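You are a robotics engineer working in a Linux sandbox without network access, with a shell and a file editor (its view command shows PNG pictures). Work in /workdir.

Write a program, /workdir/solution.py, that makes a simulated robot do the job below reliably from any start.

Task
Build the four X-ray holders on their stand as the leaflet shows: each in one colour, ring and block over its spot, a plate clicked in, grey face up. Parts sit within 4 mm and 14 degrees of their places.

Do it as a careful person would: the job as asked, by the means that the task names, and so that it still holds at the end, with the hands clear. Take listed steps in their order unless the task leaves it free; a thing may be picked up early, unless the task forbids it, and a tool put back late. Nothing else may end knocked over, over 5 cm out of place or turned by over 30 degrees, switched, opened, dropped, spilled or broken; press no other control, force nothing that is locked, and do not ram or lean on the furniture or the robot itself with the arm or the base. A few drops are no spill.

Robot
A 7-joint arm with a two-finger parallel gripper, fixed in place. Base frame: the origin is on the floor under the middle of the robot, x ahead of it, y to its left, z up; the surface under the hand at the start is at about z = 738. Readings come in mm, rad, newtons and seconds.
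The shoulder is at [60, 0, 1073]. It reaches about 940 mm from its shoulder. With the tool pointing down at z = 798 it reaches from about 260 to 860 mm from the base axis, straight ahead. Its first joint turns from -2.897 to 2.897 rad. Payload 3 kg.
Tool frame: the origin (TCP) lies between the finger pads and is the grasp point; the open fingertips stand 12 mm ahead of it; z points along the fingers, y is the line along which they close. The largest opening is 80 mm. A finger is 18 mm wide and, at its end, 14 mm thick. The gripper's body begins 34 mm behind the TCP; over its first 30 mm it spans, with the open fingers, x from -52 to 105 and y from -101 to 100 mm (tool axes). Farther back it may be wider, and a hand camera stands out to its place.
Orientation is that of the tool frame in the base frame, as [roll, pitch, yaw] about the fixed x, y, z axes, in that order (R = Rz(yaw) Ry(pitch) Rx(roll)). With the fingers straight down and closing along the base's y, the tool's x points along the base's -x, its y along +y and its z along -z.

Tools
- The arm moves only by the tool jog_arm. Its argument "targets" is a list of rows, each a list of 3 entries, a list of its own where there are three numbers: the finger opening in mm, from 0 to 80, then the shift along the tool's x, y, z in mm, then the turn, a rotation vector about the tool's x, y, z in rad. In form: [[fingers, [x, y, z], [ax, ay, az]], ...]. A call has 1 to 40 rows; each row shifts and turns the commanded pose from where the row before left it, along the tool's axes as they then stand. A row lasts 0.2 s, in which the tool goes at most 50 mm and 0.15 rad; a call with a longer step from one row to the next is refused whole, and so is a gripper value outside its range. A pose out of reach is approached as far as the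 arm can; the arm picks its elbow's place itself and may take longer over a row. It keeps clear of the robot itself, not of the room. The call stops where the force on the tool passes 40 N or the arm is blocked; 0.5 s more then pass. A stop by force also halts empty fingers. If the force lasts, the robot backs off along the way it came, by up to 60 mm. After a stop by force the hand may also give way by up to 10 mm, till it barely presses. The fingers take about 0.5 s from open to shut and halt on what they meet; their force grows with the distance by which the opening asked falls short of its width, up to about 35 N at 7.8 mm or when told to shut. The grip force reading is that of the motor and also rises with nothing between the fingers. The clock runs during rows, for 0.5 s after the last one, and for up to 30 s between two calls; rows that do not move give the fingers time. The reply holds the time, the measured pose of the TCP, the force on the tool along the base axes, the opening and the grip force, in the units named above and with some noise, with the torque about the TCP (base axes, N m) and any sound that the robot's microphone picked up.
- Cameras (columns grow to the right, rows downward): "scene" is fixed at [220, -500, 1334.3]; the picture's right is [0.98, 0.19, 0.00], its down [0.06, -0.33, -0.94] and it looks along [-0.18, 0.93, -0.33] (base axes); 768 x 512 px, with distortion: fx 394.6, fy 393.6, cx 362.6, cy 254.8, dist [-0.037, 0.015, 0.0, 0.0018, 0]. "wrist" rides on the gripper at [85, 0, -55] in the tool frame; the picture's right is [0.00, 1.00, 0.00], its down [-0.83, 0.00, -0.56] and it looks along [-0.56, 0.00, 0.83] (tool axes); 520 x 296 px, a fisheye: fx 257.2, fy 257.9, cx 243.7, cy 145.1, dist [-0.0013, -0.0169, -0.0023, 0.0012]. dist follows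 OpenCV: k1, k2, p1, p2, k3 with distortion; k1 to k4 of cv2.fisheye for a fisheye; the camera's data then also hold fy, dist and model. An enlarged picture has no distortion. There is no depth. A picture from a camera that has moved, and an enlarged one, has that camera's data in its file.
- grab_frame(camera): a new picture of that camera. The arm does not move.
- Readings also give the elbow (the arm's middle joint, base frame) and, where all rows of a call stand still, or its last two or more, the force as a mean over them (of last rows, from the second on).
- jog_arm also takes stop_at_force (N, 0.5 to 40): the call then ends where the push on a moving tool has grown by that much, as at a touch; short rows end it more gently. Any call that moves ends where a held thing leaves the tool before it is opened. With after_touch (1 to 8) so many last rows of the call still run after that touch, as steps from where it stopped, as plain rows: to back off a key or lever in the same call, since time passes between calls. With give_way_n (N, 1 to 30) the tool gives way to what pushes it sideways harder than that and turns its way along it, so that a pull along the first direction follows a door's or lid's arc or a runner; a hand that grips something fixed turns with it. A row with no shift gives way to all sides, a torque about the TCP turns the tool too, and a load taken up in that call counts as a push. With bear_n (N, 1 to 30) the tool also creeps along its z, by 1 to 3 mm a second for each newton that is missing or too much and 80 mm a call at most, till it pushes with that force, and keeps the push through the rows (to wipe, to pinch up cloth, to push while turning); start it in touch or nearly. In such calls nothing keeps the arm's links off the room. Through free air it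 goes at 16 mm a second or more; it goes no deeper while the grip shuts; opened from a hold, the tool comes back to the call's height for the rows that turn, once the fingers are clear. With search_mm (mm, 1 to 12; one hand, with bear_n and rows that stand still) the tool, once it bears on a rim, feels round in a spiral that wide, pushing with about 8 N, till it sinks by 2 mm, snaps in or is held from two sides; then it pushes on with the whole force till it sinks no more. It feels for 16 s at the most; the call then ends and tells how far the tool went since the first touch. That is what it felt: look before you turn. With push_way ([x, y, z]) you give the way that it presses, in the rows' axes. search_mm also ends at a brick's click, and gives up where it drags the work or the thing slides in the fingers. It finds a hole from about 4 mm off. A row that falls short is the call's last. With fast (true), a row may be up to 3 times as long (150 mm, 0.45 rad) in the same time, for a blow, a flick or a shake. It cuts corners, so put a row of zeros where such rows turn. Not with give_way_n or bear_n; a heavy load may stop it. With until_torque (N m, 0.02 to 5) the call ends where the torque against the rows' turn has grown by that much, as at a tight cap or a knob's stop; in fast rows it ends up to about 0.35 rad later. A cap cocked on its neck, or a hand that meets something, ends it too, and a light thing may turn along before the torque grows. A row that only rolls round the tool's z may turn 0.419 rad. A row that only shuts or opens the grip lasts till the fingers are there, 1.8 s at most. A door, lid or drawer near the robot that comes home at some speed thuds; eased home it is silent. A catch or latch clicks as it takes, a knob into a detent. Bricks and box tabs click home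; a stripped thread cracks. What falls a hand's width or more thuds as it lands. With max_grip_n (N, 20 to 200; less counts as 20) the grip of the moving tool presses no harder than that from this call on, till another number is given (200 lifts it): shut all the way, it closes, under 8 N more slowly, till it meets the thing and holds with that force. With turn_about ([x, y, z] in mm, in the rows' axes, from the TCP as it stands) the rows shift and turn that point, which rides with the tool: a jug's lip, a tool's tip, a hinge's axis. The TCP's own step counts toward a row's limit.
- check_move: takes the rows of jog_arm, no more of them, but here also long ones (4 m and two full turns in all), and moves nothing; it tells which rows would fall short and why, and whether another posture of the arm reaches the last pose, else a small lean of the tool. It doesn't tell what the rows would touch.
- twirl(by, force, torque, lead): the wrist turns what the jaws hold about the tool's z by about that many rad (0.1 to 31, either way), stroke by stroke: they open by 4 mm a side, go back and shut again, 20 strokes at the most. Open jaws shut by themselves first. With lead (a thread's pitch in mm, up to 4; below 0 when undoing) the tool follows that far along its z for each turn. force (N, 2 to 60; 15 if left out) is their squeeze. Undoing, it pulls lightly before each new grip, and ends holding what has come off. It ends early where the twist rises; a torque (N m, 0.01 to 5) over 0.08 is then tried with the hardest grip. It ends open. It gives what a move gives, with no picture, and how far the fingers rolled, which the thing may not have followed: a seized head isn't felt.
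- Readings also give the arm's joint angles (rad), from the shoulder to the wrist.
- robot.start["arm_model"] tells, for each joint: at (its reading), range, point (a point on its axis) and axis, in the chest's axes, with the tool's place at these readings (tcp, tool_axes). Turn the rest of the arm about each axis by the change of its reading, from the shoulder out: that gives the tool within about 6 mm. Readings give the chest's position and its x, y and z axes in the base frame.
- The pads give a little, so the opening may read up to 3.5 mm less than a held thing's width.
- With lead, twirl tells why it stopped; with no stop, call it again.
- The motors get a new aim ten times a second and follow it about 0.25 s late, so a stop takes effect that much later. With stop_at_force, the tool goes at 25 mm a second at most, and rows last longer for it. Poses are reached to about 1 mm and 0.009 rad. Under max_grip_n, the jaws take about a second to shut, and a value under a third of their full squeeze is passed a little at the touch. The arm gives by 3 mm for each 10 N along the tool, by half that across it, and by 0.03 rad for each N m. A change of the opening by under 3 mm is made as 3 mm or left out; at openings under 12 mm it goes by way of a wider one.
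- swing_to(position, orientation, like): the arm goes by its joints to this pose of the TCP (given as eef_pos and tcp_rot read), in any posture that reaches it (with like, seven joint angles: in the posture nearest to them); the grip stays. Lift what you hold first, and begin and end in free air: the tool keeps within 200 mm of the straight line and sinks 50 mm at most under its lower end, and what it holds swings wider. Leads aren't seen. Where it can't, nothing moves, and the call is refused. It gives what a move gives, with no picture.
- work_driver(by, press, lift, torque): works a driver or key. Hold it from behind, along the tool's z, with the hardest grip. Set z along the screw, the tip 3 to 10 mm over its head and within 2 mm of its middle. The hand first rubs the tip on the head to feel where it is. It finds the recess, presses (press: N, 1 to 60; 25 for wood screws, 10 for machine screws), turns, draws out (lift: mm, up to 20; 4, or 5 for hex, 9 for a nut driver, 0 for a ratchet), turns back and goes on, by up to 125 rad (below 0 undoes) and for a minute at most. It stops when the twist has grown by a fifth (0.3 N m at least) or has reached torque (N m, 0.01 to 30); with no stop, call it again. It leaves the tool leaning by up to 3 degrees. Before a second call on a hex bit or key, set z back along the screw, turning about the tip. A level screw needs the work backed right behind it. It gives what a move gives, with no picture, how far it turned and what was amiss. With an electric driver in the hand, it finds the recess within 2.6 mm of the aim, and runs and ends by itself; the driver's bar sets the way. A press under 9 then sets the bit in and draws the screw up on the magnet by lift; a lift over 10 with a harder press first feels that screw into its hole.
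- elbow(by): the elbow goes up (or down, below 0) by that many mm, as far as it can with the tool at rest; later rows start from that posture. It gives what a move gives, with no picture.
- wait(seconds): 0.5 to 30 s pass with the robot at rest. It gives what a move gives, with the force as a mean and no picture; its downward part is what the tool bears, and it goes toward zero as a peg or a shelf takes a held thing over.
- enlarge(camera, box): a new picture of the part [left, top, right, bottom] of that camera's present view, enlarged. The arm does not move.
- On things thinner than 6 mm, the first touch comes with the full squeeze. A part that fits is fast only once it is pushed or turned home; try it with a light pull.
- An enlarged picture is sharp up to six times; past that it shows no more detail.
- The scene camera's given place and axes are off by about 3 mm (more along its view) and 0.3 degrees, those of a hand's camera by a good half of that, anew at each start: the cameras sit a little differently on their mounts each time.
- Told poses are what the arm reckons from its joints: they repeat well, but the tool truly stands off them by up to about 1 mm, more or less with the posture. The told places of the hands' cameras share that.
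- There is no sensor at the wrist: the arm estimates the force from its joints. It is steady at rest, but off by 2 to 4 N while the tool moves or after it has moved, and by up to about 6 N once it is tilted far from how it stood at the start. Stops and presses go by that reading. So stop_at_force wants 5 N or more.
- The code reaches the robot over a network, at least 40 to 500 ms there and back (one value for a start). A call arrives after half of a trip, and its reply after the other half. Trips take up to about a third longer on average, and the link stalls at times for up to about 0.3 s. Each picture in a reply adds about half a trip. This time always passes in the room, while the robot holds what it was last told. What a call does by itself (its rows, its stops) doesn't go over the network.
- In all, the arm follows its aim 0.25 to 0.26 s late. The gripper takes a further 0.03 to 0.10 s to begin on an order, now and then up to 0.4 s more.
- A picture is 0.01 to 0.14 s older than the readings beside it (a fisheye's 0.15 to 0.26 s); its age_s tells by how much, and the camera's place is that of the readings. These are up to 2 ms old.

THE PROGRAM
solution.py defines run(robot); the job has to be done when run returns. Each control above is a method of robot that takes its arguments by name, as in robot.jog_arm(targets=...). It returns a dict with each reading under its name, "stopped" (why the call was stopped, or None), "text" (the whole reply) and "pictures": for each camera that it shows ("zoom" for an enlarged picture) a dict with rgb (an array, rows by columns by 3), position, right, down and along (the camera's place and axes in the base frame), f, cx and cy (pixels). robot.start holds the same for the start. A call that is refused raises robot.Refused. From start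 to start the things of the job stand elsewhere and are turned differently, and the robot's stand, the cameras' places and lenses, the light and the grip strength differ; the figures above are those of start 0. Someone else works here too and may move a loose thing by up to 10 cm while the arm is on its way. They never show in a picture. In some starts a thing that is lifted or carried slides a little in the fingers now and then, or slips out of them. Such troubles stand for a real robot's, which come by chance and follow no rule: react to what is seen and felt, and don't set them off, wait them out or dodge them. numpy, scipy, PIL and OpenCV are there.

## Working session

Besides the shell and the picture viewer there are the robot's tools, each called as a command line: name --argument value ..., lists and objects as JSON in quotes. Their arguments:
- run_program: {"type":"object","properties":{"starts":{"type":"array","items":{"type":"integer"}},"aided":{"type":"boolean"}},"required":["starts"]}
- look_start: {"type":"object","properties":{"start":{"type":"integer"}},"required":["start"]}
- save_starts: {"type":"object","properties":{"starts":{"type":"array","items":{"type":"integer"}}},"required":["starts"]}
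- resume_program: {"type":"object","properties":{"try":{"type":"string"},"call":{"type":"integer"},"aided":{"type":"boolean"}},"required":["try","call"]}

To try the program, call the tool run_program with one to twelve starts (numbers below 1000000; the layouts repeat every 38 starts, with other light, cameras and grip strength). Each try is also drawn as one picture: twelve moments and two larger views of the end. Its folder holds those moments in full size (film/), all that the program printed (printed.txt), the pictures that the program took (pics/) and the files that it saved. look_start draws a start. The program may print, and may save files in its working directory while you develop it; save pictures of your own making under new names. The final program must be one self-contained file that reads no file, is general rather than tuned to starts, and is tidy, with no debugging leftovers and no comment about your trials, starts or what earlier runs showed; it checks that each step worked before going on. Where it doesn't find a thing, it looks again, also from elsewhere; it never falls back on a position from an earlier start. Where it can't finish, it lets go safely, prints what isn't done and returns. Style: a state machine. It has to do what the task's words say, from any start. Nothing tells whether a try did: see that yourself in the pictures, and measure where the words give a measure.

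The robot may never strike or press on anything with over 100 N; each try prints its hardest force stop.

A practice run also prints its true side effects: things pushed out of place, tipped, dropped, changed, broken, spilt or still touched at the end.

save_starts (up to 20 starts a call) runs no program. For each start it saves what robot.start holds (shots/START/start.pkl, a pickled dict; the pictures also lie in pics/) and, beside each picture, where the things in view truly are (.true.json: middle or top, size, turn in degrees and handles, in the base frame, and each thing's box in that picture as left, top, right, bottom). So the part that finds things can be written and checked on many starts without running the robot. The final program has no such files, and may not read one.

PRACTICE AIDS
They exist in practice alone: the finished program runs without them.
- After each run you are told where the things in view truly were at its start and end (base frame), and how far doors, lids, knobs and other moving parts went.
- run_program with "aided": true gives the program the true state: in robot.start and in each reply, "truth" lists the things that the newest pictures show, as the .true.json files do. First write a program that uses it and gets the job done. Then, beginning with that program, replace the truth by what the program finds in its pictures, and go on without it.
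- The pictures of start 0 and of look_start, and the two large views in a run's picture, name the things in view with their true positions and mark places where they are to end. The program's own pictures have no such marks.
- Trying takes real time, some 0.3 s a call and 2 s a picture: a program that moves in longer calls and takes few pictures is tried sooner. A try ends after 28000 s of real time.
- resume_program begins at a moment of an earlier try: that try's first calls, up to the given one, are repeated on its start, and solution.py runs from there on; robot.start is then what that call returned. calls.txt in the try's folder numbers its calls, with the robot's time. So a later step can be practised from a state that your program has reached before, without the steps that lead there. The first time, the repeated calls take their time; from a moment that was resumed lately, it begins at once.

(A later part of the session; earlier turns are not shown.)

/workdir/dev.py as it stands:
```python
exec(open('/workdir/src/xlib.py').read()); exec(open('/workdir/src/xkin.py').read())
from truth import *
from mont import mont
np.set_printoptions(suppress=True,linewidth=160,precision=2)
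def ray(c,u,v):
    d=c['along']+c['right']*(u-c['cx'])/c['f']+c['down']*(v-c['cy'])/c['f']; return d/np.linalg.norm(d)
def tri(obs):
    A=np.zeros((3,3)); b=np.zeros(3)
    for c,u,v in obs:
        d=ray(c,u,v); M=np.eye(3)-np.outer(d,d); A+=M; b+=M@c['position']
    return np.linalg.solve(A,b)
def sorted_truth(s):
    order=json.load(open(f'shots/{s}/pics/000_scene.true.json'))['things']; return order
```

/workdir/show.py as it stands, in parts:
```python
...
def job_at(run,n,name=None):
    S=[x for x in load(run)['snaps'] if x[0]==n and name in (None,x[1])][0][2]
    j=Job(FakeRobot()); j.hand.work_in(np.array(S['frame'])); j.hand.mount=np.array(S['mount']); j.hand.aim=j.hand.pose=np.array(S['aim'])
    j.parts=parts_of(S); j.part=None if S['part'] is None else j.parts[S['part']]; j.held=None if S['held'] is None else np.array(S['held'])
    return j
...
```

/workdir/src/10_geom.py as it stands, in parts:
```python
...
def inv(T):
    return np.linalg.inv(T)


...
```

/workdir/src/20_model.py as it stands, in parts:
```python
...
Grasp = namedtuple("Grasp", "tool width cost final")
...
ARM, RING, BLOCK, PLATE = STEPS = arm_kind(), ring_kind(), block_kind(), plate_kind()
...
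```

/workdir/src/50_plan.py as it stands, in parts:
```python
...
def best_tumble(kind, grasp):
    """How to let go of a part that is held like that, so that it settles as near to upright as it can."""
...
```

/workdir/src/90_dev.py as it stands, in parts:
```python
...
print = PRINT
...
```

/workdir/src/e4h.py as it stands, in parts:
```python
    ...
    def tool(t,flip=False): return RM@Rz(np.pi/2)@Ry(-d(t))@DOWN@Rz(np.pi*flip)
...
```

```bash
cd /workdir && ls runs; wc runs/015_start1/detail.txt; grep -n -v TRUTH runs/015_start1/detail.txt | cut -c1-170 | sed -n '1,20p'; grep -n "^\[.*block\|block" runs/015_start1/detail.txt | cut -c1-150 | head -120
```

```text
002_start0
003_start0
004_start2
005_start2
006_start0
007_start2
008_start2
009_start0
010_start0
011_start0
012_start0
013_start0
014_start0
015_start1
015_start2
015_start3
  567  8155 46369 runs/015_start1/detail.txt
1:FIND_STAND  calls 0-4 t4 cpu 0.2
2:CALIBRATE  calls 4-16 t22 cpu 0.6
3:    fit teal stand pics [2] x1 share 0.97 n408 [-1.56  7.99 -5.63] r[-0.  -0.  -0.1]
4:SURVEY  calls 16-25 t36 cpu 28.5
5:    fit teal arm pics [6] x4 share 0.95 n162 [ -50.36 -132.92   -0.1 ] r[-0.  0. -0.]
6:    fit teal arm pics [6, 7, 8] x1 share 0.95 n323 [ -50.32 -132.81   -0.41] r[ 0.   0.1 -0. ]
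7:    fit orange arm pics [6] x4 share 0.97 n160 [ -50.11 -207.87   -0.07] r[-0.1 -0.1  0. ]
8:    fit orange arm pics [6, 7, 8] x1 share 0.93 n296 [ -50.07 -207.87   -0.44] r[-0.2 -0.  -0. ]
9:    fit purple arm pics [6] x4 share 0.94 n153 [-115.21 -132.68    0.01] r[ 0.1 -0.   0. ]
10:    fit purple arm pics [6, 7, 8] x1 share 0.89 n315 [-115.17 -132.7    -0.27] r[ 0.1 -0.   0. ]
11:    fit green arm pics [6] x4 share 0.92 n135 [-115.19 -207.74   -0.04] r[ 0.1 -0.1 -0. ]
12:    fit green arm pics [6, 7, 8] x1 share 0.89 n287 [-115.4  -207.87   -0.5 ] r[-0.   0.1 -0. ]
13:    fit teal ring pics [7] x16 share 0.81 n216 [208.21  10.24   1.81] r[-0.7  0.2 -0. ]
14:    fit teal ring pics [6, 7, 8] x19 share 0.77 n336 [208.63  11.09   0.75] r[-0.1 -1.2 -0.8]
15:    fit teal ring pics [8] x16 share 0.83 n121 [218.21  -0.41  13.03] r[  1.2   3.3 -29.9]
16:    fit orange ring pics [6] x8 share 0.72 n213 [-287.38  -44.23   42.05] r[  13.3 -137.3  -87.8]
17:    fit orange ring pics [6, 7, 8] x21 share 0.69 n326 [-298.04  -18.76    0.96] r[-0.9  0.6 12.1]
18:    fit orange ring pics [7] x8 share 0.76 n218 [ 122.96 -310.85    1.65] r[-109.   -30.4  -69.1]
19:    fit orange ring pics [8] x16 share 0.77 n107 [-322.44  -65.53    5.68] r[  0.4   1.3 104.5]
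20:    fit purple ring pics [6] x8 share 0.46 n188 [-184.55 -115.63   12.81] r[ 26.1 123.2 -16.6]
25:    fit teal block pics [7] x8 share 0.83 n263 [ 246.66 -104.85    3.89] r[23.6 15.9 64.2]
26:    fit teal block pics [6, 7, 8] x1 share 0.84 n345 [ 246.57 -104.45    2.56] r[23.4 15.9 64.6]
27:    fit orange block pics [7] x3 share 0.88 n188 [ 144.58 -280.38    6.63] r[  84.    44.6 -101.4]
28:    fit orange block pics [6, 7, 8] x2 share 0.89 n431 [ 142.86 -281.39   -0.53] r[  78.2   43.  -105.5]
29:    fit purple block pics [6] x8 share 0.88 n282 [-167.65 -118.42    5.71] r[ 27.  -11.2 -41.8]
30:    fit purple block pics [6, 7, 8] x1 share 0.88 n541 [-167.13 -117.87    3.4 ] r[ 26.8 -12.8 -41.6]
31:    fit green block pics [6] x6 share 0.91 n276 [-262.33 -164.04    6.77] r[  18.9  -31.  -118.9]
32:    fit green block pics [6, 7, 8] x1 share 0.89 n304 [-262.63 -164.11    6.12] r[  18.1  -31.1 -119. ]
252:LOCATE the orange holder's block calls 356-362 t603 cpu 0.2
253:    fit orange block pics [82, 83] x1 share 0.99 n513 [ 143.06 -281.25   -0.03] r[  78.5   41.4 -103.7]
255:PLAN the orange holder's block calls 362-362 t603 cpu 1.2
257:GRASP the orange holder's block calls 362-368 t615 cpu 0.1
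258:    fit orange block pics [84] x1 share 0.97 n269 [ 143.1  -281.43   -0.28] r[  78.5   41.5 -103.6]
259:LAY_DOWN the orange holder's block calls 368-376 t627 cpu 0.3
260:    fit orange block pics [85] x1 share 0.97 n255 [ 142.75 -281.8    34.8 ] r[  78.4   41.3 -103.6]
261:LOCATE the orange holder's block calls 376-383 t636 cpu 1.5
262:    fit orange block pics [86, 87] x2 share 1.00 n458 [ 237.42 -202.63   12.27] r[ 21.6  91.7 -51.2]
263:    fit orange block pics [87] x8 share 1.00 n246 [ 237.09 -202.08   10.64] r[ 22.1  91.4 -51.1]
265:PLAN the orange holder's block calls 383-383 t636 cpu 0.3
267:GRASP the orange holder's block calls 383-389 t648 cpu 0.2
268:    fit orange block pics [88] x1 share 1.00 n269 [ 237.52 -202.64   11.74] r[ 21.7  91.7 -51. ]
269:LAY_DOWN the orange holder's block calls 389-397 t660 cpu 0.2
270:    fit orange block pics [89] x1 share 0.98 n254 [ 238.13 -203.01   46.57] r[ 21.9  91.8 -50.8]
271:LOCATE the orange holder's block calls 397-404 t670 cpu 1.5
272:    fit orange block pics [90, 91] x3 share 0.98 n422 [ 238.31 -203.29   12.59] r[ 22.1  91.7 -51.7]
273:    fit orange block pics [91] x7 share 0.60 n194 [ 246.02 -197.62    0.79] r[ 24.   92.6 -49.4]
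275:PLAN the orange holder's block calls 404-404 t670 cpu 0.3
277:GRASP the orange holder's block calls 404-410 t684 cpu 0.2
278:    fit orange block pics [92] x1 share 0.99 n269 [ 238.52 -203.04   11.97] r[ 22.1  91.8 -51.4]
279:LAY_DOWN the orange holder's block calls 410-418 t697 cpu 0.3
280:    fit orange block pics [93] x1 share 0.99 n252 [ 238.46 -202.72   46.83] r[ 21.7  91.5 -51.4]
281:LOCATE the green holder's block calls 418-425 t708 cpu 0.3
282:    fit green block pics [94, 95] x1 share 0.99 n528 [-263.65 -163.7     3.14] r[  17.2  -30.7 -119.1]
284:PLAN the green holder's block calls 425-425 t708 cpu 0.4
286:GRASP the green holder's block calls 425-431 t718 cpu 0.1
287:    fit green block pics [96] x1 share 1.00 n221 [-263.39 -163.5     3.08] r[  17.2  -30.7 -119. ]
288:LAY_DOWN the green holder's block calls 431-438 t731 cpu 0.2
289:    fit green block pics [97] x1 share 0.94 n52 [-263.23 -163.35   36.83] r[  17.5  -31.4 -119.1]
290:LOCATE the green holder's block calls 438-445 t742 cpu 0.3
291:    fit green block pics [98, 99] x1 share 0.95 n532 [-261.05 -198.8     2.45] r[28.6  5.1 19.4]
293:PLAN the green holder's block calls 445-445 t742 cpu 0.2
295:GRASP the green holder's block calls 445-451 t754 cpu 0.1
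296:    fit green block pics [100] x1 share 1.00 n252 [-260.74 -198.75    2.33] r[28.5  5.1 19.4]
298:CARRY the green holder's block calls 451-452 t756 cpu 0.8
299:!! CARRY, the green holder's block: the arm stopped on its way
300:RECOVER the green holder's block calls 452-454 t759 cpu 0.0
301:LOCATE the green holder's block calls 454-454 t759 cpu 0.0
303:SEARCH the green holder's block calls 454-463 t773 cpu 1.4
304:    fit green block pics [101] x8 share 0.80 n197 [-313.39 -152.02   18.54] r[100.1  39.3 -98.7]
305:    fit green block pics [102, 103] x1 share 0.91 n431 [-316.29 -147.34   10.86] r[ 99.8  41.5 -98.4]
307:PLAN the green holder's block calls 463-463 t773 cpu 0.3
309:GRASP the green holder's block calls 463-469 t786 cpu 0.2
310:    fit green block pics [104] x1 share 0.96 n269 [-316.02 -147.65   10.51] r[ 99.8  41.5 -98.4]
311:LAY_DOWN the green holder's block calls 469-477 t800 cpu 0.2
312:    fit green block pics [105] x1 share 0.93 n255 [-316.5  -148.91   45.46] r[100.1  41.4 -98.5]
313:LOCATE the purple holder's block calls 477-484 t810 cpu 0.3
314:    fit purple block pics [106, 107] x1 share 0.93 n531 [-168.25 -116.93    2.2 ] r[ 27.2 -10.5 -40.9]
316:PLAN the purple holder's block calls 484-484 t810 cpu 0.4
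318:GRASP the purple holder's block calls 484-490 t822 cpu 0.1
319:    fit purple block pics [108] x1 share 0.95 n221 [-168.19 -117.09    2.27] r[ 27.2 -10.4 -40.9]
321:LAY_DOWN the purple holder's block calls 490-498 t836 cpu 2.1
322:    fit purple block pics [109] x75 share 0.67 n81 [-169.04 -117.73   37.23] r[ 26.   -9.9 -40.8]
323:LOCATE the purple holder's block calls 498-505 t848 cpu 0.3
324:    fit purple block pics [110, 111] x1 share 0.95 n544 [-182.43 -138.48    2.04] r[28.8  5.4 19.8]
326:PLAN the purple holder's block calls 505-505 t848 cpu 0.2
328:GRASP the purple holder's block calls 505-511 t859 cpu 0.1
329:    fit purple block pics [112] x1 share 0.98 n246 [-182.14 -138.05    2.18] r[28.7  5.4 19.8]
330:CARRY the purple holder's block calls 511-514 t865 cpu 0.5
331:ALIGN the purple holder's block calls 514-521 t873 cpu 0.2
332:    fit purple block pics [113] x1 share 0.95 n235 [ 39.13  -1.47 162.08] r[ 0.4 -0.1 -0.6]
334:    fit purple block pics [114] x1 share 0.96 n235 [ 39.78  -0.87 146.47] r[ 0.4 -0.   0.1]
341:INSERT the purple holder's block calls 521-524 t878 cpu 0.0
342:VERIFY the purple holder's block calls 524-531 t888 cpu 0.4
345:    fit purple block pics [115, 116] x1 share 0.97 n395 [ 38.76  -1.   116.65] r[ 2.  -0.3 -0.1]
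347:LOCATE the teal holder's block calls 531-537 t897 cpu 0.2
348:    fit teal block pics [117, 118] x1 share 0.99 n522 [ 246.2 -104.6    3.1] r[25.5 16.8 65.2]
350:PLAN the teal holder's block calls 537-537 t897 cpu 0.3
352:GRASP the teal holder's block calls 537-543 t909 cpu 0.1
353:    fit teal block pics [119] x1 share 0.96 n247 [ 246.6  -104.44    2.79] r[25.5 16.8 65.2]
354:CARRY the teal holder's block calls 543-546 t916 cpu 0.4
355:ALIGN the teal holder's block calls 546-553 t923 cpu 0.2
356:    fit teal block pics [120] x1 share 0.97 n226 [-116.13   -0.83  160.09] r[ 0.7 -0.2  0. ]
358:    fit teal block pics [121] x1 share 0.98 n226 [-116.37   -0.88  146.82] r[ 0.7 -0.3  0. ]
365:INSERT the teal holder's block calls 553-556 t928 cpu 0.0
366:VERIFY the teal holder's block calls 556-563 t938 cpu 0.4
369:    fit teal block pics [122, 123] x1 share 1.00 n404 [-116.82   -0.78  116.61] r[2.1 0.1 0.2]
371:LOCATE the green holder's block calls 563-569 t947 cpu 1.4
372:    fit green block pics [124, 125] x2 share 0.98 n423 [-254.52 -194.02   11.92] r[-20.5  87.8 -10.1]
373:    fit green block pics [125] x5 share 0.89 n213 [-255.9  -191.33    6.46] r[-19.5  87.5  -9.6]
375:PLAN the green holder's block calls 569-569 t947 cpu 0.3
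377:GRASP the green holder's block calls 569-575 t960 cpu 0.1
378:    fit green block pics [126] x1 share 0.98 n261 [-254.52 -194.07   11.81] r[-20.5  87.9 -10.1]
379:LAY_DOWN the green holder's block calls 575-583 t972 cpu 0.3
380:    fit green block pics [127] x1 share 0.84 n248 [-255.34 -194.     46.86] r[-20.5  87.8 -10. ]
381:LOCATE the green holder's block calls 583-590 t981 cpu 1.4
382:    fit green block pics [128, 129] x2 share 0.99 n438 [-209.93 -205.34    9.97] r[-2.6 73.9  3.4]
383:    fit green block pics [129] x4 share 0.99 n239 [-210.47 -204.74    8.65] r[-2.2 74.1  3.5]
385:PLAN the green holder's block calls 590-590 t981 cpu 0.4
387:GRASP the green holder's block calls 590-596 t994 cpu 0.1
388:    fit green block pics [130] x1 share 0.99 n269 [-210.08 -205.27   10.24] r[-2.5 73.9  3.5]
389:LAY_DOWN the green holder's block calls 596-604 t1006 cpu 0.3
390:    fit green block pics [131] x1 share 0.92 n251 [-210.1  -205.34   44.68] r[-2.6 74.2  3.1]
391:LOCATE the green holder's block calls 604-611 t1016 cpu 1.4
392:    fit green block pics [132, 133] x2 share 0.99 n408 [-198.07 -192.48   11.58] r[-22.8  87.   -7.8]
393:    fit green block pics [133] x7 share 0.99 n240 [-198.89 -192.12   10.01] r[-22.   87.1  -7.3]
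395:PLAN the green holder's block calls 611-611 t1016 cpu 0.4
397:GRASP the green holder's block calls 611-617 t1028 cpu 0.2
398:    fit green block pics [134] x1 share 0.99 n258 [-198.16 -192.38   11.61] r[-22.8  87.1  -7.7]
399:LAY_DOWN the green holder's block calls 617-625 t1040 cpu 0.2
400:    fit green block pics [135] x1 share 0.97 n238 [-198.94 -192.36   46.86] r[-23.1  87.1  -7.8]
401:LOCATE the orange holder's block calls 625-632 t1050 cpu 1.5
402:    fit orange block pics [136, 137] x2 share 0.98 n404 [ 229.9  -196.88   12.07] r[ 10.   91.9 -40.2]
403:    fit orange block pics [137] x8 share 0.75 n189 [ 231.33 -192.34    3.75] r[ 10.7  90.8 -39.7]
405:PLAN the orange holder's block calls 632-632 t1050 cpu 0.3
407:GRASP the orange holder's block calls 632-638 t1063 cpu 0.2
408:    fit orange block pics [138] x1 share 1.00 n269 [ 229.85 -196.83   11.97] r[ 10.   92.  -40.1]
409:LAY_DOWN the orange holder's block calls 638-646 t1075 cpu 0.2
410:    fit orange block pics [139] x1 share 0.97 n251 [ 230.19 -196.88   46.03] r[ 10.1  92.1 -40. ]
411:LOCATE the orange holder's block calls 646-653 t1085 cpu 1.5
412:    fit orange block pics [140, 141] x3 share 0.99 n403 [ 226.34 -195.17   12.09] r[  6.4  91.8 -37.1]
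```

```bash
cd /workdir && sed -n '252,280p' runs/015_start1/detail.txt | cut -c1-170; ./py show.py 015_start1 82-93 4 0.6
```

```text
LOCATE the orange holder's block calls 356-362 t603 cpu 0.2
    fit orange block pics [82, 83] x1 share 0.99 n513 [ 143.06 -281.25   -0.03] r[  78.5   41.4 -103.7]
    TRUTH [ 111.  -281.9    4.3] tilt 74 mine [ 110.3 -280.8    5.1]
PLAN the orange holder's block calls 362-362 t603 cpu 1.2
    pick cost 40.7 opening 26 tilt 14 pad [-8.   0.   8.8] dir [ 0.87  0.   -0.5 ] tumble True
GRASP the orange holder's block calls 362-368 t615 cpu 0.1
    fit orange block pics [84] x1 share 0.97 n269 [ 143.1  -281.43   -0.28] r[  78.5   41.5 -103.6]
LAY_DOWN the orange holder's block calls 368-376 t627 cpu 0.3
    fit orange block pics [85] x1 share 0.97 n255 [ 142.75 -281.8    34.8 ] r[  78.4   41.3 -103.6]
LOCATE the orange holder's block calls 376-383 t636 cpu 1.5
    fit orange block pics [86, 87] x2 share 1.00 n458 [ 237.42 -202.63   12.27] r[ 21.6  91.7 -51.2]
    fit orange block pics [87] x8 share 1.00 n246 [ 237.09 -202.08   10.64] r[ 22.1  91.4 -51.1]
    TRUTH [ 232.5 -235.3   20.2] tilt 90 mine [ 231.9 -234.1   21.5]
PLAN the orange holder's block calls 383-383 t636 cpu 0.3
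    pick cost 50.1 opening 21 tilt 35 pad [-8.   0.   8.8] dir [ 0.87  0.   -0.5 ] tumble True
GRASP the orange holder's block calls 383-389 t648 cpu 0.2
    fit orange block pics [88] x1 share 1.00 n269 [ 237.52 -202.64   11.74] r[ 21.7  91.7 -51. ]
LAY_DOWN the orange holder's block calls 389-397 t660 cpu 0.2
    fit orange block pics [89] x1 share 0.98 n254 [ 238.13 -203.01   46.57] r[ 21.9  91.8 -50.8]
LOCATE the orange holder's block calls 397-404 t670 cpu 1.5
    fit orange block pics [90, 91] x3 share 0.98 n422 [ 238.31 -203.29   12.59] r[ 22.1  91.7 -51.7]
    fit orange block pics [91] x7 share 0.60 n194 [ 246.02 -197.62    0.79] r[ 24.   92.6 -49.4]
    TRUTH [ 232.5 -235.3   20.2] tilt 90 mine [ 232.5 -234.7   21.8]
PLAN the orange holder's block calls 404-404 t670 cpu 0.3
    pick cost 49.6 opening 21 tilt 35 pad [-8.   0.   8.8] dir [ 0.87  0.   -0.5 ] tumble True
GRASP the orange holder's block calls 404-410 t684 cpu 0.2
    fit orange block pics [92] x1 share 0.99 n269 [ 238.52 -203.04   11.97] r[ 22.1  91.8 -51.4]
LAY_DOWN the orange holder's block calls 410-418 t697 cpu 0.3
    fit orange block pics [93] x1 share 0.99 n252 [ 238.46 -202.72   46.83] r[ 21.7  91.5 -51.4]
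```

View /workdir/tmp/a.png

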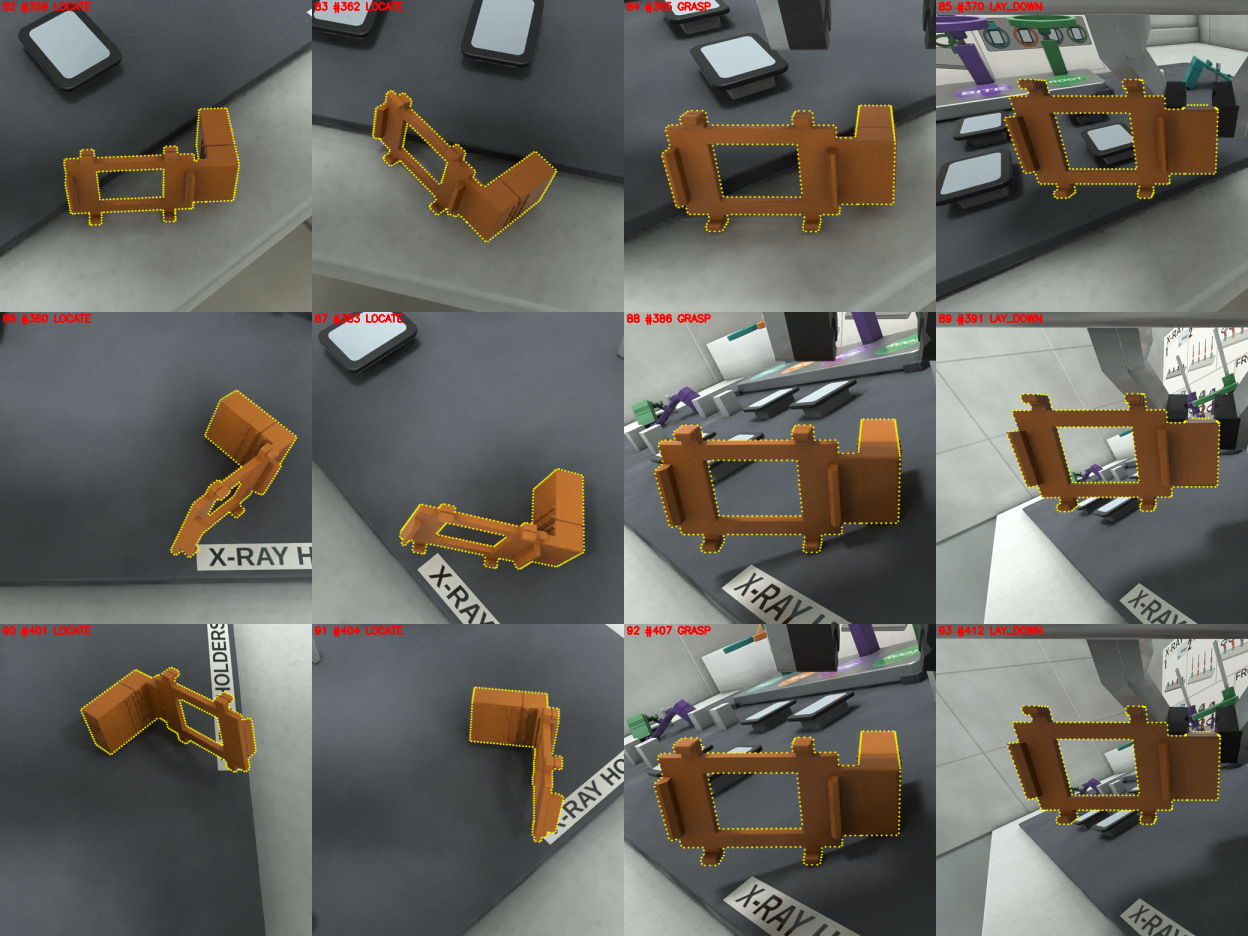

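```bash
cd /workdir && cat > tmp/t.py <<'E'
from show import *
np.set_printoptions(precision=2,suppress=True,linewidth=200)
for n in (368,389,469,575,596):
    j=job_at('015_start1',n,'LAY_DOWN')
    g=Grasp(inv(j.held),12,0,False)
    t=best_tumble(BLOCK,g); print(n,t, g.tool[:3,:].T)
print(BLOCK.rests)
E
./py tmp/t.py; cat dev2.py | head -60; cat py
```

```text
368 Tumble(cost=np.float64(34.315537571517446), down=array([ 0.33, -0.1 , -0.94]), landing=array([-0.  , -0.49, -0.87]), drop=np.float64(0.2253761061227495)) [[  0.5    0.     0.87]
 [  0.    -1.     0.  ]
 [  0.87  -0.    -0.5 ]
 [-11.04  -0.49   9.97]]
389 Tumble(cost=np.float64(34.11529354730424), down=array([ 0.4 , -0.27, -0.87]), landing=array([-0.  , -0.49, -0.87]), drop=np.float64(2.2272193293327067)) [[  0.5   -0.     0.86]
 [ -0.    -1.     0.  ]
 [  0.86  -0.    -0.5 ]
 [-11.51  -0.24   9.8 ]]
469 Tumble(cost=np.float64(33.952487176782455), down=array([ 0.33, -0.1 , -0.94]), landing=array([-0.  , -0.49, -0.87]), drop=np.float64(0.0)) [[  0.5    0.     0.87]
 [ -0.    -1.     0.  ]
 [  0.87  -0.    -0.5 ]
 [-11.11  -0.83  10.26]]
575 Tumble(cost=np.float64(39.85101445555537), down=array([ 0.34, -0.19, -0.92]), landing=array([-0.  , -0.49, -0.87]), drop=np.float64(3.259619698614835)) [[  0.31   0.     0.95]
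 [  0.    -1.     0.  ]
 [  0.95   0.    -0.31]
 [-11.44  -0.27   9.88]]
596 Tumble(cost=np.float64(34.38216666637311), down=array([ 0.34, -0.19, -0.92]), landing=array([-0.  , -0.49, -0.87]), drop=np.float64(1.8824695439823431)) [[  0.5   -0.     0.87]
 [ -0.    -1.    -0.  ]
 [  0.87  -0.    -0.5 ]
 [-10.67  -0.12  10.04]]
[array([-0.96,  0.  , -0.27]), array([-0.94,  0.33, -0.  ]), array([-0.  , -0.49, -0.87]), array([-0.  ,  0.27,  0.96]), array([0., 1., 0.]), array([0.94, 0.33, 0.  ]), array([ 0.96,  0.  , -0.27])]
import dev, pickle, json, time
from dev import matframe, sorted_truth, start, truth, mont
import glob
for f in sorted(glob.glob('/workdir/src/[0-7][0-9]_*.py')): exec(compile(open(f).read(),f,'exec'))
def draw(pic,items,flip=True,edges=None):
    im=np.clip(pic.rgb[:,:,::-1],0,255).astype(np.uint8).copy()
    for shape,pose in items:
        p,_=shape.outline(place(inv(pose),pic.eye)); w=place(pose,p)
        for u in pic.pixels(w[~hidden(pic.hiders,pic.eye,w)]): 
            if np.abs(u).max()<5000: cv2.circle(im,tuple((u*16).astype(int)),16,(0,255,255),-1,cv2.LINE_AA,4)
    for e in edges or []:
        for u,f in zip(e.uv,e.found):
            if f: cv2.circle(im,tuple((u*16).astype(int)),12,(0,0,255),-1,cv2.LINE_AA,4)
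    return im[::-1,::-1].copy() if flip else im
def bundle(P,free,bodies,reaches=(4,3,2,1.5,1,.7,.5,.4),mount=lambda P:nudge([P[k] for k in ('mx','my','mz','ma','mb','mc')]),prior={}):
    """bodies: (shapefn,posefn,colour,pics)"""
    from scipy.optimize import least_squares
    for reach in reaches:
        E=[]
        for sf,pf,col,pics in bodies:
            sh=Shape(sf(P),1.0); tree=cKDTree(sh.points); es=[]
            for pic in pics:
                pic.set_mount(MOUNT@mount(P)); e=Edges(pic,sh,col,pf(P),reach); e.idx=tree.query(e.points)[1]; es.append(e)
            E.append((sh,es))
        def res(x,split=False):
            Q=dict(P); Q.update(zip(free,x)); out=[]; M=MOUNT@mount(Q)
            for (sf,pf,col,pics),(sh,es) in zip(bodies,E):
                a,b=np.vstack(sf(Q))[sh.ends.T]; pts=a+(b-a)*sh.shares; T=pf(Q)
                for e in es:
                    e.points=pts[e.idx]; e.picture.set_mount(M); out.append((e.errors(T)+(e.normals@[Q.get('du',0),Q.get('dv',0)]+Q.get('fat',0))/e.scale)[e.found>0])
            if split: return out
            return np.concatenate(out+[[(Q[k]-m)/s*0.1 for k,(m,s) in prior.items()]])
        r=least_squares(res,[P[k] for k in free],loss='cauchy',f_scale=reach/4,x_scale='jac',max_nfev=8); P.update(zip(free,r.x))
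    print([(len(o),round(float(np.median(np.abs(o))),2)) for o in res(r.x,True) if len(o)])
    print({k:round(float(P[k]),4 if abs(P[k])<0.1 else 2) for k in free})
    return P
#!/bin/bash
PYTHONPATH=$PYTHONPATH:/workdir exec python3 "$@"
```

```bash
cd /workdir && ls runs/015_start2 runs/015_start2/film; grep -n '!!' runs/015_start2/detail.txt runs/015_start3/detail.txt runs/015_start1/detail.txt; ls runs/015_start2/*.png
```

```text
runs/015_start2:
calls.txt
detail.txt
film
film.png
log.pkl
pics
printed.txt
solution.py

runs/015_start2/film:
00_0s.png
01_70s.png
02_153s.png
03_242s.png
04_372s.png
05_705s.png
06_868s.png
07_1188s.png
08_1462s.png
09_1799s.png
10_2453s.png
11_2624s.png
runs/015_start2/detail.txt:248:!! CARRY, the purple holder's block: the arm stopped on its way
runs/015_start2/detail.txt:820:!! LAY_DOWN, the teal holder's block: swing_to was refused: it found no way there; nothing moved
runs/015_start2/detail.txt:824:!! LAY_DOWN, the teal holder's block: swing_to was refused: it found no way there; nothing moved
runs/015_start2/detail.txt:828:!! LAY_DOWN, the teal holder's block: swing_to was refused: it found no way there; nothing moved
runs/015_start2/detail.txt:832:!! LAY_DOWN, the teal holder's block: swing_to was refused: it found no way there; nothing moved
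runs/015_start2/detail.txt:836:!! LAY_DOWN, the teal holder's block: swing_to was refused: it found no way there; nothing moved
runs/015_start2/detail.txt:1272:!! SEARCH, the purple holder's ring: it is nowhere to be seen
runs/015_start2/detail.txt:1291:!! SEARCH, the purple holder's ring: it is nowhere to be seen
runs/015_start2/detail.txt:1309:!! SEARCH, the purple holder's ring: it is nowhere to be seen
runs/015_start2/detail.txt:1310:!! STOPPED by dev
runs/015_start3/detail.txt:137:!! LAY_DOWN, the green holder's ring: the arm stopped on its way
runs/015_start3/detail.txt:150:!! GRASP, the green holder's ring: the fingers met something
runs/015_start3/detail.txt:161:!! CARRY, the green holder's ring: the arm stopped on its way
runs/015_start3/detail.txt:554:!! All four holders are built.
runs/015_start1/detail.txt:299:!! CARRY, the green holder's block: the arm stopped on its way
runs/015_start1/detail.txt:566:!! Not done: the orange holder's block; the orange holder's plate; the green holder's block; the green holder's plate
runs/015_start2/film.png
```

```bash
cd /workdir && grep -n -A4 "^[A-Z_]* the purple holder's \(arm\|ring\)" runs/015_start2/detail.txt | cut -c1-170 | sed -n 1,150p
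```

```text
104:LOCATE the purple holder's arm calls 121-127 t236 cpu 0.2
105-    fit purple arm pics [30, 31] x1 share 0.97 n332 [-115.29 -133.61    0.18] r[-0.1 -0.1  0. ]
106-    TRUTH [-115.3 -132.9   61.9] tilt 0 mine [-115.4 -133.5   62.7]
107:PLAN the purple holder's arm calls 127-127 t236 cpu 0.9
108-    pick cost 2.9 opening 18 tilt 18 pad [  0.   -1.1 112.3] dir [ 0.    0.31 -0.95] tumble False
109:GRASP the purple holder's arm calls 127-133 t249 cpu 0.1
110-    fit purple arm pics [32] x1 share 0.99 n174 [-115.08 -133.69    0.13] r[-0.1 -0.  90. ]
111:CARRY the purple holder's arm calls 133-136 t255 cpu 0.1
112:ALIGN the purple holder's arm calls 136-143 t262 cpu 0.2
113-    fit purple arm pics [33] x1 share 0.93 n178 [39.27  0.37 71.92] r[ 0.2 -0.   0.1]
114-    fit purple socket pics [33] x1 share 1.00 n67 [38.71  0.01  0.  ] r[ 0.  -0.   0.1]
115-    fit purple arm pics [34] x1 share 0.96 n180 [39.16  1.33 57.12] r[ 1.  -0.1  0.2]
116-    fit purple socket pics [34] x1 share 1.00 n60 [38.56  0.04  0.01] r[ 0.  -0.   0.1]
--
122:INSERT the purple holder's arm calls 143-146 t269 cpu 0.0
123:VERIFY the purple holder's arm calls 146-153 t280 cpu 0.3
124-    fit purple arm pics [35, 36] x1 share 0.95 n312 [38.48  0.04 14.04] r[-0.1  0.   0.1]
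125-    TRUTH [39.2 -0.5 75.9] tilt 0 mine [38.5  0.1 76.5]
126:LOCATE the purple holder's ring calls 153-159 t289 cpu 0.3
127-    fit purple ring pics [37, 38] x1 share 0.95 n427 [358.61 -27.56  -0.33] r[  0.1   0.1 -87.7]
128-    TRUTH [328.7 -29.3   8.8] tilt 0 mine [328.2 -28.8   8.7]
129:PLAN the purple holder's ring calls 159-159 t289 cpu 1.2
130-    pick cost 5.2 opening 26 tilt 6 pad [ 0.   1.1 17. ] dir [ 0.    0.1  -0.99] tumble False
131:GRASP the purple holder's ring calls 159-165 t302 cpu 0.1
132-    fit purple ring pics [39] x1 share 1.00 n215 [358.78 -27.41  -0.32] r[  0.1   0.2 -87.8]
133:CARRY the purple holder's ring calls 165-168 t309 cpu 0.6
134:ALIGN the purple holder's ring calls 168-175 t316 cpu 0.3
135-    fit purple ring pics [40] x1 share 0.93 n182 [ 38.34  -0.32 160.58] r[-0.3  0.1 -0. ]
136-    fit purple arm pics [40] x1 share 0.89 n162 [38.44  0.   14.03] r[-0.  -0.   0.1]
137-    fit purple ring pics [41] x1 share 0.90 n182 [ 38.35   0.06 147.12] r[-0.3  0.1 -0. ]
138-    fit purple arm pics [41] x1 share 0.90 n144 [38.41 -0.05 14.03] r[-0.  -0.   0.1]
--
144:INSERT the purple holder's ring calls 175-178 t323 cpu 0.0
145:VERIFY the purple holder's ring calls 178-185 t334 cpu 0.3
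146-    fit purple arm pics [42, 43] x1 share 0.95 n192 [38.51 -0.06 14.03] r[ 0.4 -0.1  0.1]
147-    fit purple ring pics [42, 43] x1 share 0.95 n412 [38.79 -0.02 67.11] r[2.6 0.1 0.2]
148-    TRUTH [ 39.7 -31.3  73.9] tilt 3 mine [ 38.9 -30.9  74.7]
149-LOCATE the teal holder's ring calls 185-191 t344 cpu 0.4
--
1255:LOCATE the purple holder's ring calls 1563-1563 t2315 cpu 0.0
1256-    TRUTH [69.7  2.2 74.9] tilt 2 mine None
1257:SEARCH the purple holder's ring calls 1563-1617 t2415 cpu 16.5
1258-    fit purple ring pics [260] x8 share 0.74 n129 [82.88 60.3  39.18] r[ -1.1 178.8  18.1]
1259-    fit purple ring pics [261, 262] x1 share 0.10 n379 [77.35 59.55 38.74] r[   7.6 -177.8  -19.3]
1260-    fit purple ring pics [262] x16 share 0.48 n127 [73.61 61.53 30.49] r[ -31.5  -72.  -117.2]
1261-    fit purple ring pics [263, 264] x1 share 0.09 n370 [82.72 61.4  32.28] r[ 33.  -20.1  -0.6]
--
1273:RECOVER the purple holder's ring calls 1617-1619 t2418 cpu 0.0
1274:LOCATE the purple holder's ring calls 1619-1619 t2418 cpu 0.0
1275-    TRUTH [69.7  2.2 74.9] tilt 2 mine None
1276:SEARCH the purple holder's ring calls 1619-1673 t2519 cpu 16.8
1277-    fit purple ring pics [278] x8 share 0.70 n130 [83.44 60.59 39.48] r[ -0.5 178.4  18.9]
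1278-    fit purple ring pics [279, 280] x1 share 0.09 n386 [80.79 58.22 40.17] r[   3.  -176.9  -24.7]
1279-    fit purple ring pics [280] x16 share 0.46 n125 [72.67 61.33 30.61] r[ -31.2  -71.8 -116.7]
1280-    fit purple ring pics [281, 282] x1 share 0.08 n374 [82.49 61.41 32.38] r[ 32.7 -18.7  -0.5]
--
1292:RECOVER the purple holder's ring calls 1673-1675 t2523 cpu 0.0
1293:LOCATE the purple holder's ring calls 1675-1675 t2523 cpu 0.0
1294-    TRUTH [69.7  2.2 74.9] tilt 2 mine None
1295:SEARCH the purple holder's ring calls 1675-1729 t2623 cpu 14.5
1296-    fit purple ring pics [296] x8 share 0.70 n127 [83.37 60.58 39.76] r[  0.3 178.8  19.6]
1297-    fit purple ring pics [297, 298] x1 share 0.11 n377 [77.97 59.31 37.79] r[   9.3 -172.   -16.9]
1298-    fit purple ring pics [298] x16 share 0.37 n98 [64.87 57.94 52.8 ] r[82.6 87.5  1.4]
1299-    fit purple ring pics [299, 300] x1 share 0.11 n368 [81.96 61.63 33.06] r[ 31.8 -19.3   0.9]
```

View /workdir/runs/015_start2/film.png

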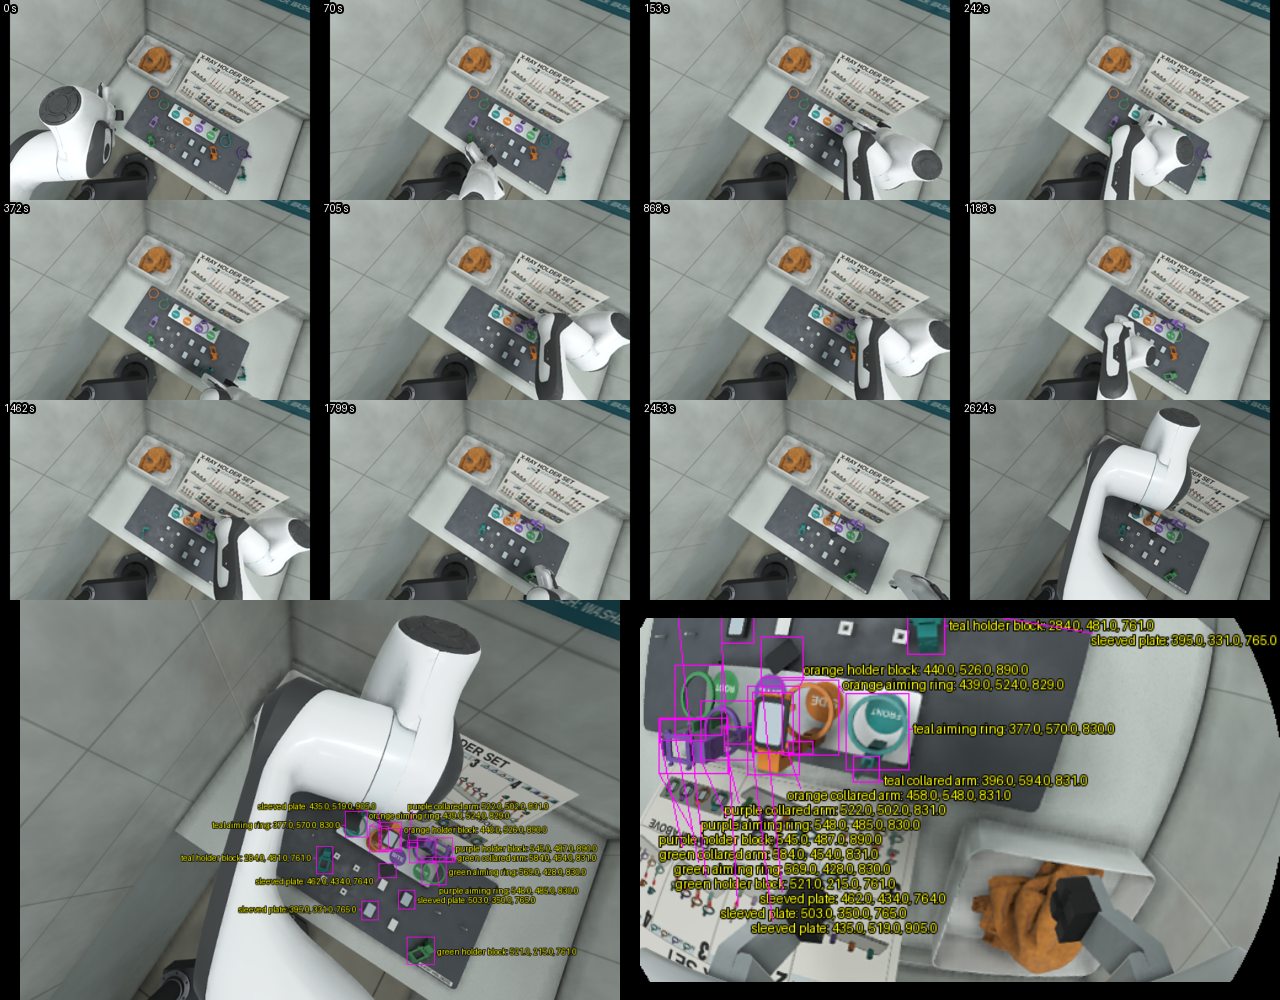

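```bash
cd /workdir && grep -n "^[A-Z_]* the" runs/015_start2/detail.txt | grep -n "plate\|purple" | cut -c1-120 | sed -n 14,100p
```

```text
35:145:VERIFY the purple holder's ring calls 178-185 t334 cpu 0.3
65:236:LOCATE the purple holder's block calls 321-321 t562 cpu 0.0
66:238:SEARCH the purple holder's block calls 321-330 t576 cpu 1.6
67:242:PLAN the purple holder's block calls 330-330 t576 cpu 1.2
68:244:GRASP the purple holder's block calls 330-336 t589 cpu 0.1
69:247:CARRY the purple holder's block calls 336-337 t591 cpu 0.3
70:249:RECOVER the purple holder's block calls 337-339 t594 cpu 0.0
71:250:LOCATE the purple holder's block calls 339-339 t594 cpu 0.0
72:252:SEARCH the purple holder's block calls 339-348 t607 cpu 1.5
73:256:PLAN the purple holder's block calls 348-348 t607 cpu 0.3
74:258:GRASP the purple holder's block calls 348-354 t619 cpu 0.1
75:260:CARRY the purple holder's block calls 354-357 t626 cpu 0.5
76:261:ALIGN the purple holder's block calls 357-364 t634 cpu 0.3
77:271:INSERT the purple holder's block calls 364-367 t639 cpu 0.0
78:272:VERIFY the purple holder's block calls 367-374 t650 cpu 0.4
272:1198:LOCATE the orange holder's plate calls 1488-1495 t2209 cpu 0.2
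273:1201:PLAN the orange holder's plate calls 1495-1495 t2209 cpu 0.6
274:1203:GRASP the orange holder's plate calls 1495-1501 t2220 cpu 0.1
275:1205:CARRY the orange holder's plate calls 1501-1504 t2227 cpu 0.2
276:1206:ALIGN the orange holder's plate calls 1504-1511 t2234 cpu 0.2
277:1220:INSERT the orange holder's plate calls 1511-1518 t2244 cpu 0.0
278:1221:VERIFY the orange holder's plate calls 1518-1524 t2253 cpu 0.4
279:1227:LOCATE the purple holder's plate calls 1524-1530 t2263 cpu 0.2
280:1230:PLAN the purple holder's plate calls 1530-1530 t2263 cpu 0.6
281:1232:GRASP the purple holder's plate calls 1530-1536 t2276 cpu 0.1
282:1234:CARRY the purple holder's plate calls 1536-1539 t2280 cpu 0.1
283:1235:ALIGN the purple holder's plate calls 1539-1546 t2288 cpu 0.2
284:1247:INSERT the purple holder's plate calls 1546-1551 t2295 cpu 0.0
285:1248:VERIFY the purple holder's plate calls 1551-1563 t2315 cpu 2.8
286:1255:LOCATE the purple holder's ring calls 1563-1563 t2315 cpu 0.0
287:1257:SEARCH the purple holder's ring calls 1563-1617 t2415 cpu 16.5
288:1273:RECOVER the purple holder's ring calls 1617-1619 t2418 cpu 0.0
289:1274:LOCATE the purple holder's ring calls 1619-1619 t2418 cpu 0.0
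290:1276:SEARCH the purple holder's ring calls 1619-1673 t2519 cpu 16.8
291:1292:RECOVER the purple holder's ring calls 1673-1675 t2523 cpu 0.0
292:1293:LOCATE the purple holder's ring calls 1675-1675 t2523 cpu 0.0
293:1295:SEARCH the purple holder's ring calls 1675-1729 t2623 cpu 14.5
```

```bash
cd /workdir && sed -n 1198,1256p runs/015_start2/detail.txt | cut -c1-220;  ./py show.py 015_start2 246-249,254-259 4 0.6
```

```text
LOCATE the orange holder's plate calls 1488-1495 t2209 cpu 0.2
    fit light plate pics [244, 245] x1 share 1.00 n308 [ 114.17 -212.92   11.22] r[-0.1 -0.1 -0. ]
    TRUTH [ 115.2 -213.1    9.8] tilt 0 mine [ 114.2 -212.9   11.2]
PLAN the orange holder's plate calls 1495-1495 t2209 cpu 0.6
    pick cost 0.5 opening 47 tilt 0 pad [0.  0.  3.5] dir [ 0.  0. -1.] tumble False
GRASP the orange holder's plate calls 1495-1501 t2220 cpu 0.1
    fit light plate pics [246] x1 share 1.00 n154 [ 114.1  -213.26   11.11] r[-0.2 -0.1 -0. ]
CARRY the orange holder's plate calls 1501-1504 t2227 cpu 0.2
ALIGN the orange holder's plate calls 1504-1511 t2234 cpu 0.2
    fit light plate pics [247] x1 share 1.00 n154 [-39.78 -37.74 176.45] r[ 2.  -0.   0.3]
    fit orange block pics [247] x1 share 0.97 n147 [-39.79  -0.79 116.79] r[1.9 0.1 0.3]
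    fit light plate pics [248] x1 share 1.00 n154 [-39.85 -37.7  163.31] r[2.1 0.1 0.4]
    fit orange block pics [248] x1 share 1.00 n87 [-39.84  -0.83 116.77] r[1.9 0.1 0.2]
    held vs grasp [-0.49  0.06 -0.71] r[ 0.4  0.4 -0.1] seat [-39.63 -37.98 150.13] r[1.9 0.1 0.2] now [-40.   -37.53 157.27] r[2.  0.2 0.5]
    TRUTH [-39.1 -37.6 156.9] tilt 2 mine [-40.  -37.5 157.3]
    #1512 jog_arm t2236.2 at [-39.1 -37.9 158.5] F[-1.9 -0.8 -0.1] w32.2 stopped in row 4: the force on the tool changed by as much as was asked; the commanded pose now lies on the row's line, as far along as the tool go
    #1513 jog_arm t2237.4 at [-39.  -37.8 158.4] F[-1.7 -2.1  4.5] w32.2  
    #1514 jog_arm t2238.7 at [-39.1 -37.4 158.3] F[-1.6 -3.3  8. ] w32.2  
    #1515 jog_arm t2239.9 at [-39.5 -37.2 155.9] F[-1.1 -2.4  7.5] w32.2  ['heard: snap']
    #1516 jog_arm t2240.9 at [-39.  -37.7 156.7] F[-1.1 -1.7  0.7] w32.2  
    #1517 jog_arm t2242.6 at [-39.  -37.9 155.7] F[-1.1 -1.  -1.2] w42.3  
    #1518 jog_arm t2243.8 at [-39.2 -38.1 185.1] F[-0.3  0.1 -1.3] w42.3  
INSERT the orange holder's plate calls 1511-1518 t2244 cpu 0.0
VERIFY the orange holder's plate calls 1518-1524 t2253 cpu 0.4
    fit orange arm pics [249, 250] x1 share 0.88 n104 [-39.74  -0.05  14.01] r[ 0.2 -0.4  0.1]
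    fit orange ring pics [249, 250] x1 share 0.96 n415 [-40.23  -0.14  66.83] r[2.4 0.2 0.8]
    fit orange block pics [249, 250] x1 share 0.94 n234 [-40.37  -0.91 116.73] r[1.8 0.1 1.5]
    fit light plate pics [249, 250] x1 share 1.00 n308 [-39.22 -37.87 150.38] r[2.  0.8 1.2]
    TRUTH [-38.5 -38.4 149.9] tilt 2 mine [-39.2 -37.9 150.4]
LOCATE the purple holder's plate calls 1524-1530 t2263 cpu 0.2
    fit light plate pics [251, 252] x1 share 1.00 n308 [  39.25 -133.03   10.62] r[-0.  0. -0.]
    TRUTH [  39.7 -133.5    9.9] tilt 0 mine [  39.3 -133.    10.6]
PLAN the purple holder's plate calls 1530-1530 t2263 cpu 0.6
    pick cost 0.7 opening 47 tilt 0 pad [0.  0.  3.5] dir [ 0.  0. -1.] tumble False
GRASP the purple holder's plate calls 1530-1536 t2276 cpu 0.1
    fit light plate pics [253] x1 share 1.00 n154 [  39.06 -133.2    10.57] r[-0.  0. -0.]
CARRY the purple holder's plate calls 1536-1539 t2280 cpu 0.1
ALIGN the purple holder's plate calls 1539-1546 t2288 cpu 0.2
    fit light plate pics [254] x1 share 1.00 n154 [ 38.86 -37.7  176.75] r[ 1.9  0.2 -0.1]
    fit purple block pics [254] x1 share 0.01 n155 [ 38.91  -0.9  116.72] r[2.  0.1 0.1]
    fit light plate pics [255] x1 share 1.00 n154 [ 38.78 -37.89 162.97] r[ 2.1  0.2 -0. ]
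    fit purple block pics [255] x1 share 0.03 n86 [ 38.9   -0.91 116.72] r[2.  0.1 0.1]
    held vs grasp [-0.57  0.19 -0.3 ] r[ 0.1 -0.   0. ] seat [ 39.05 -38.1  150.03] r[2.  0.1 0.1] now [ 38.73 -38.51 157.07] r[2.  0.3 0. ]
    TRUTH [ 40.1 -38.5 156.9] tilt 2 mine [ 38.7 -38.5 157.1]
    #1547 jog_arm t2289.7 at [ 40.2 -38.7 155.5] F[-2.1 -1.1 -1.2] w32.4  
    #1548 jog_arm t2290.8 at [ 40.2 -38.7 152.9] F[-0.9 -1.2 -1.2] w32.4  
    #1549 jog_arm t2291.9 at [ 40.2 -38.5 153.1] F[-1.  -1.2 -1. ] w32.4  
    #1550 jog_arm t2293.5 at [ 40.1 -38.6 153.1] F[-1.  -1.2 -1.1] w42.6  
    #1551 jog_arm t2294.7 at [ 39.5 -39.5 182.8] F[-0.6 -1.1 -1.8] w42.6  
INSERT the purple holder's plate calls 1546-1551 t2295 cpu 0.0
VERIFY the purple holder's plate calls 1551-1563 t2315 cpu 2.8
    fit purple arm pics [256, 257] x1 share 0.87 n105 [38.49 -0.06 14.  ] r[ 0.2 -0.2  0.1]
    fit purple ring pics [256, 257] x12 share 0.13 n270 [ 41.18  -2.39 134.21] r[-5.  -1.7 -7.5]
    fit purple block pics [256, 257] x5 share 0.35 n236 [ 42.22   1.83 117.84] r[ 2.3  1.1 -1.5]
    fit purple arm pics [258, 259] x1 share 0.80 n88 [38.5  -0.03 14.02] r[ 0.2 -0.2  0.1]
    fit purple ring pics [258, 259] x12 share 0.13 n244 [ 39.85  -1.26 116.05] r[-7.7  0.2 -0.2]
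    fit purple block pics [258, 259] x5 share 0.26 n274 [ 41.99   2.57 119.22] r[ 3.3 -0.4 -7.8]
LOCATE the purple holder's ring calls 1563-1563 t2315 cpu 0.0
    TRUTH [69.7  2.2 74.9] tilt 2 mine None
```

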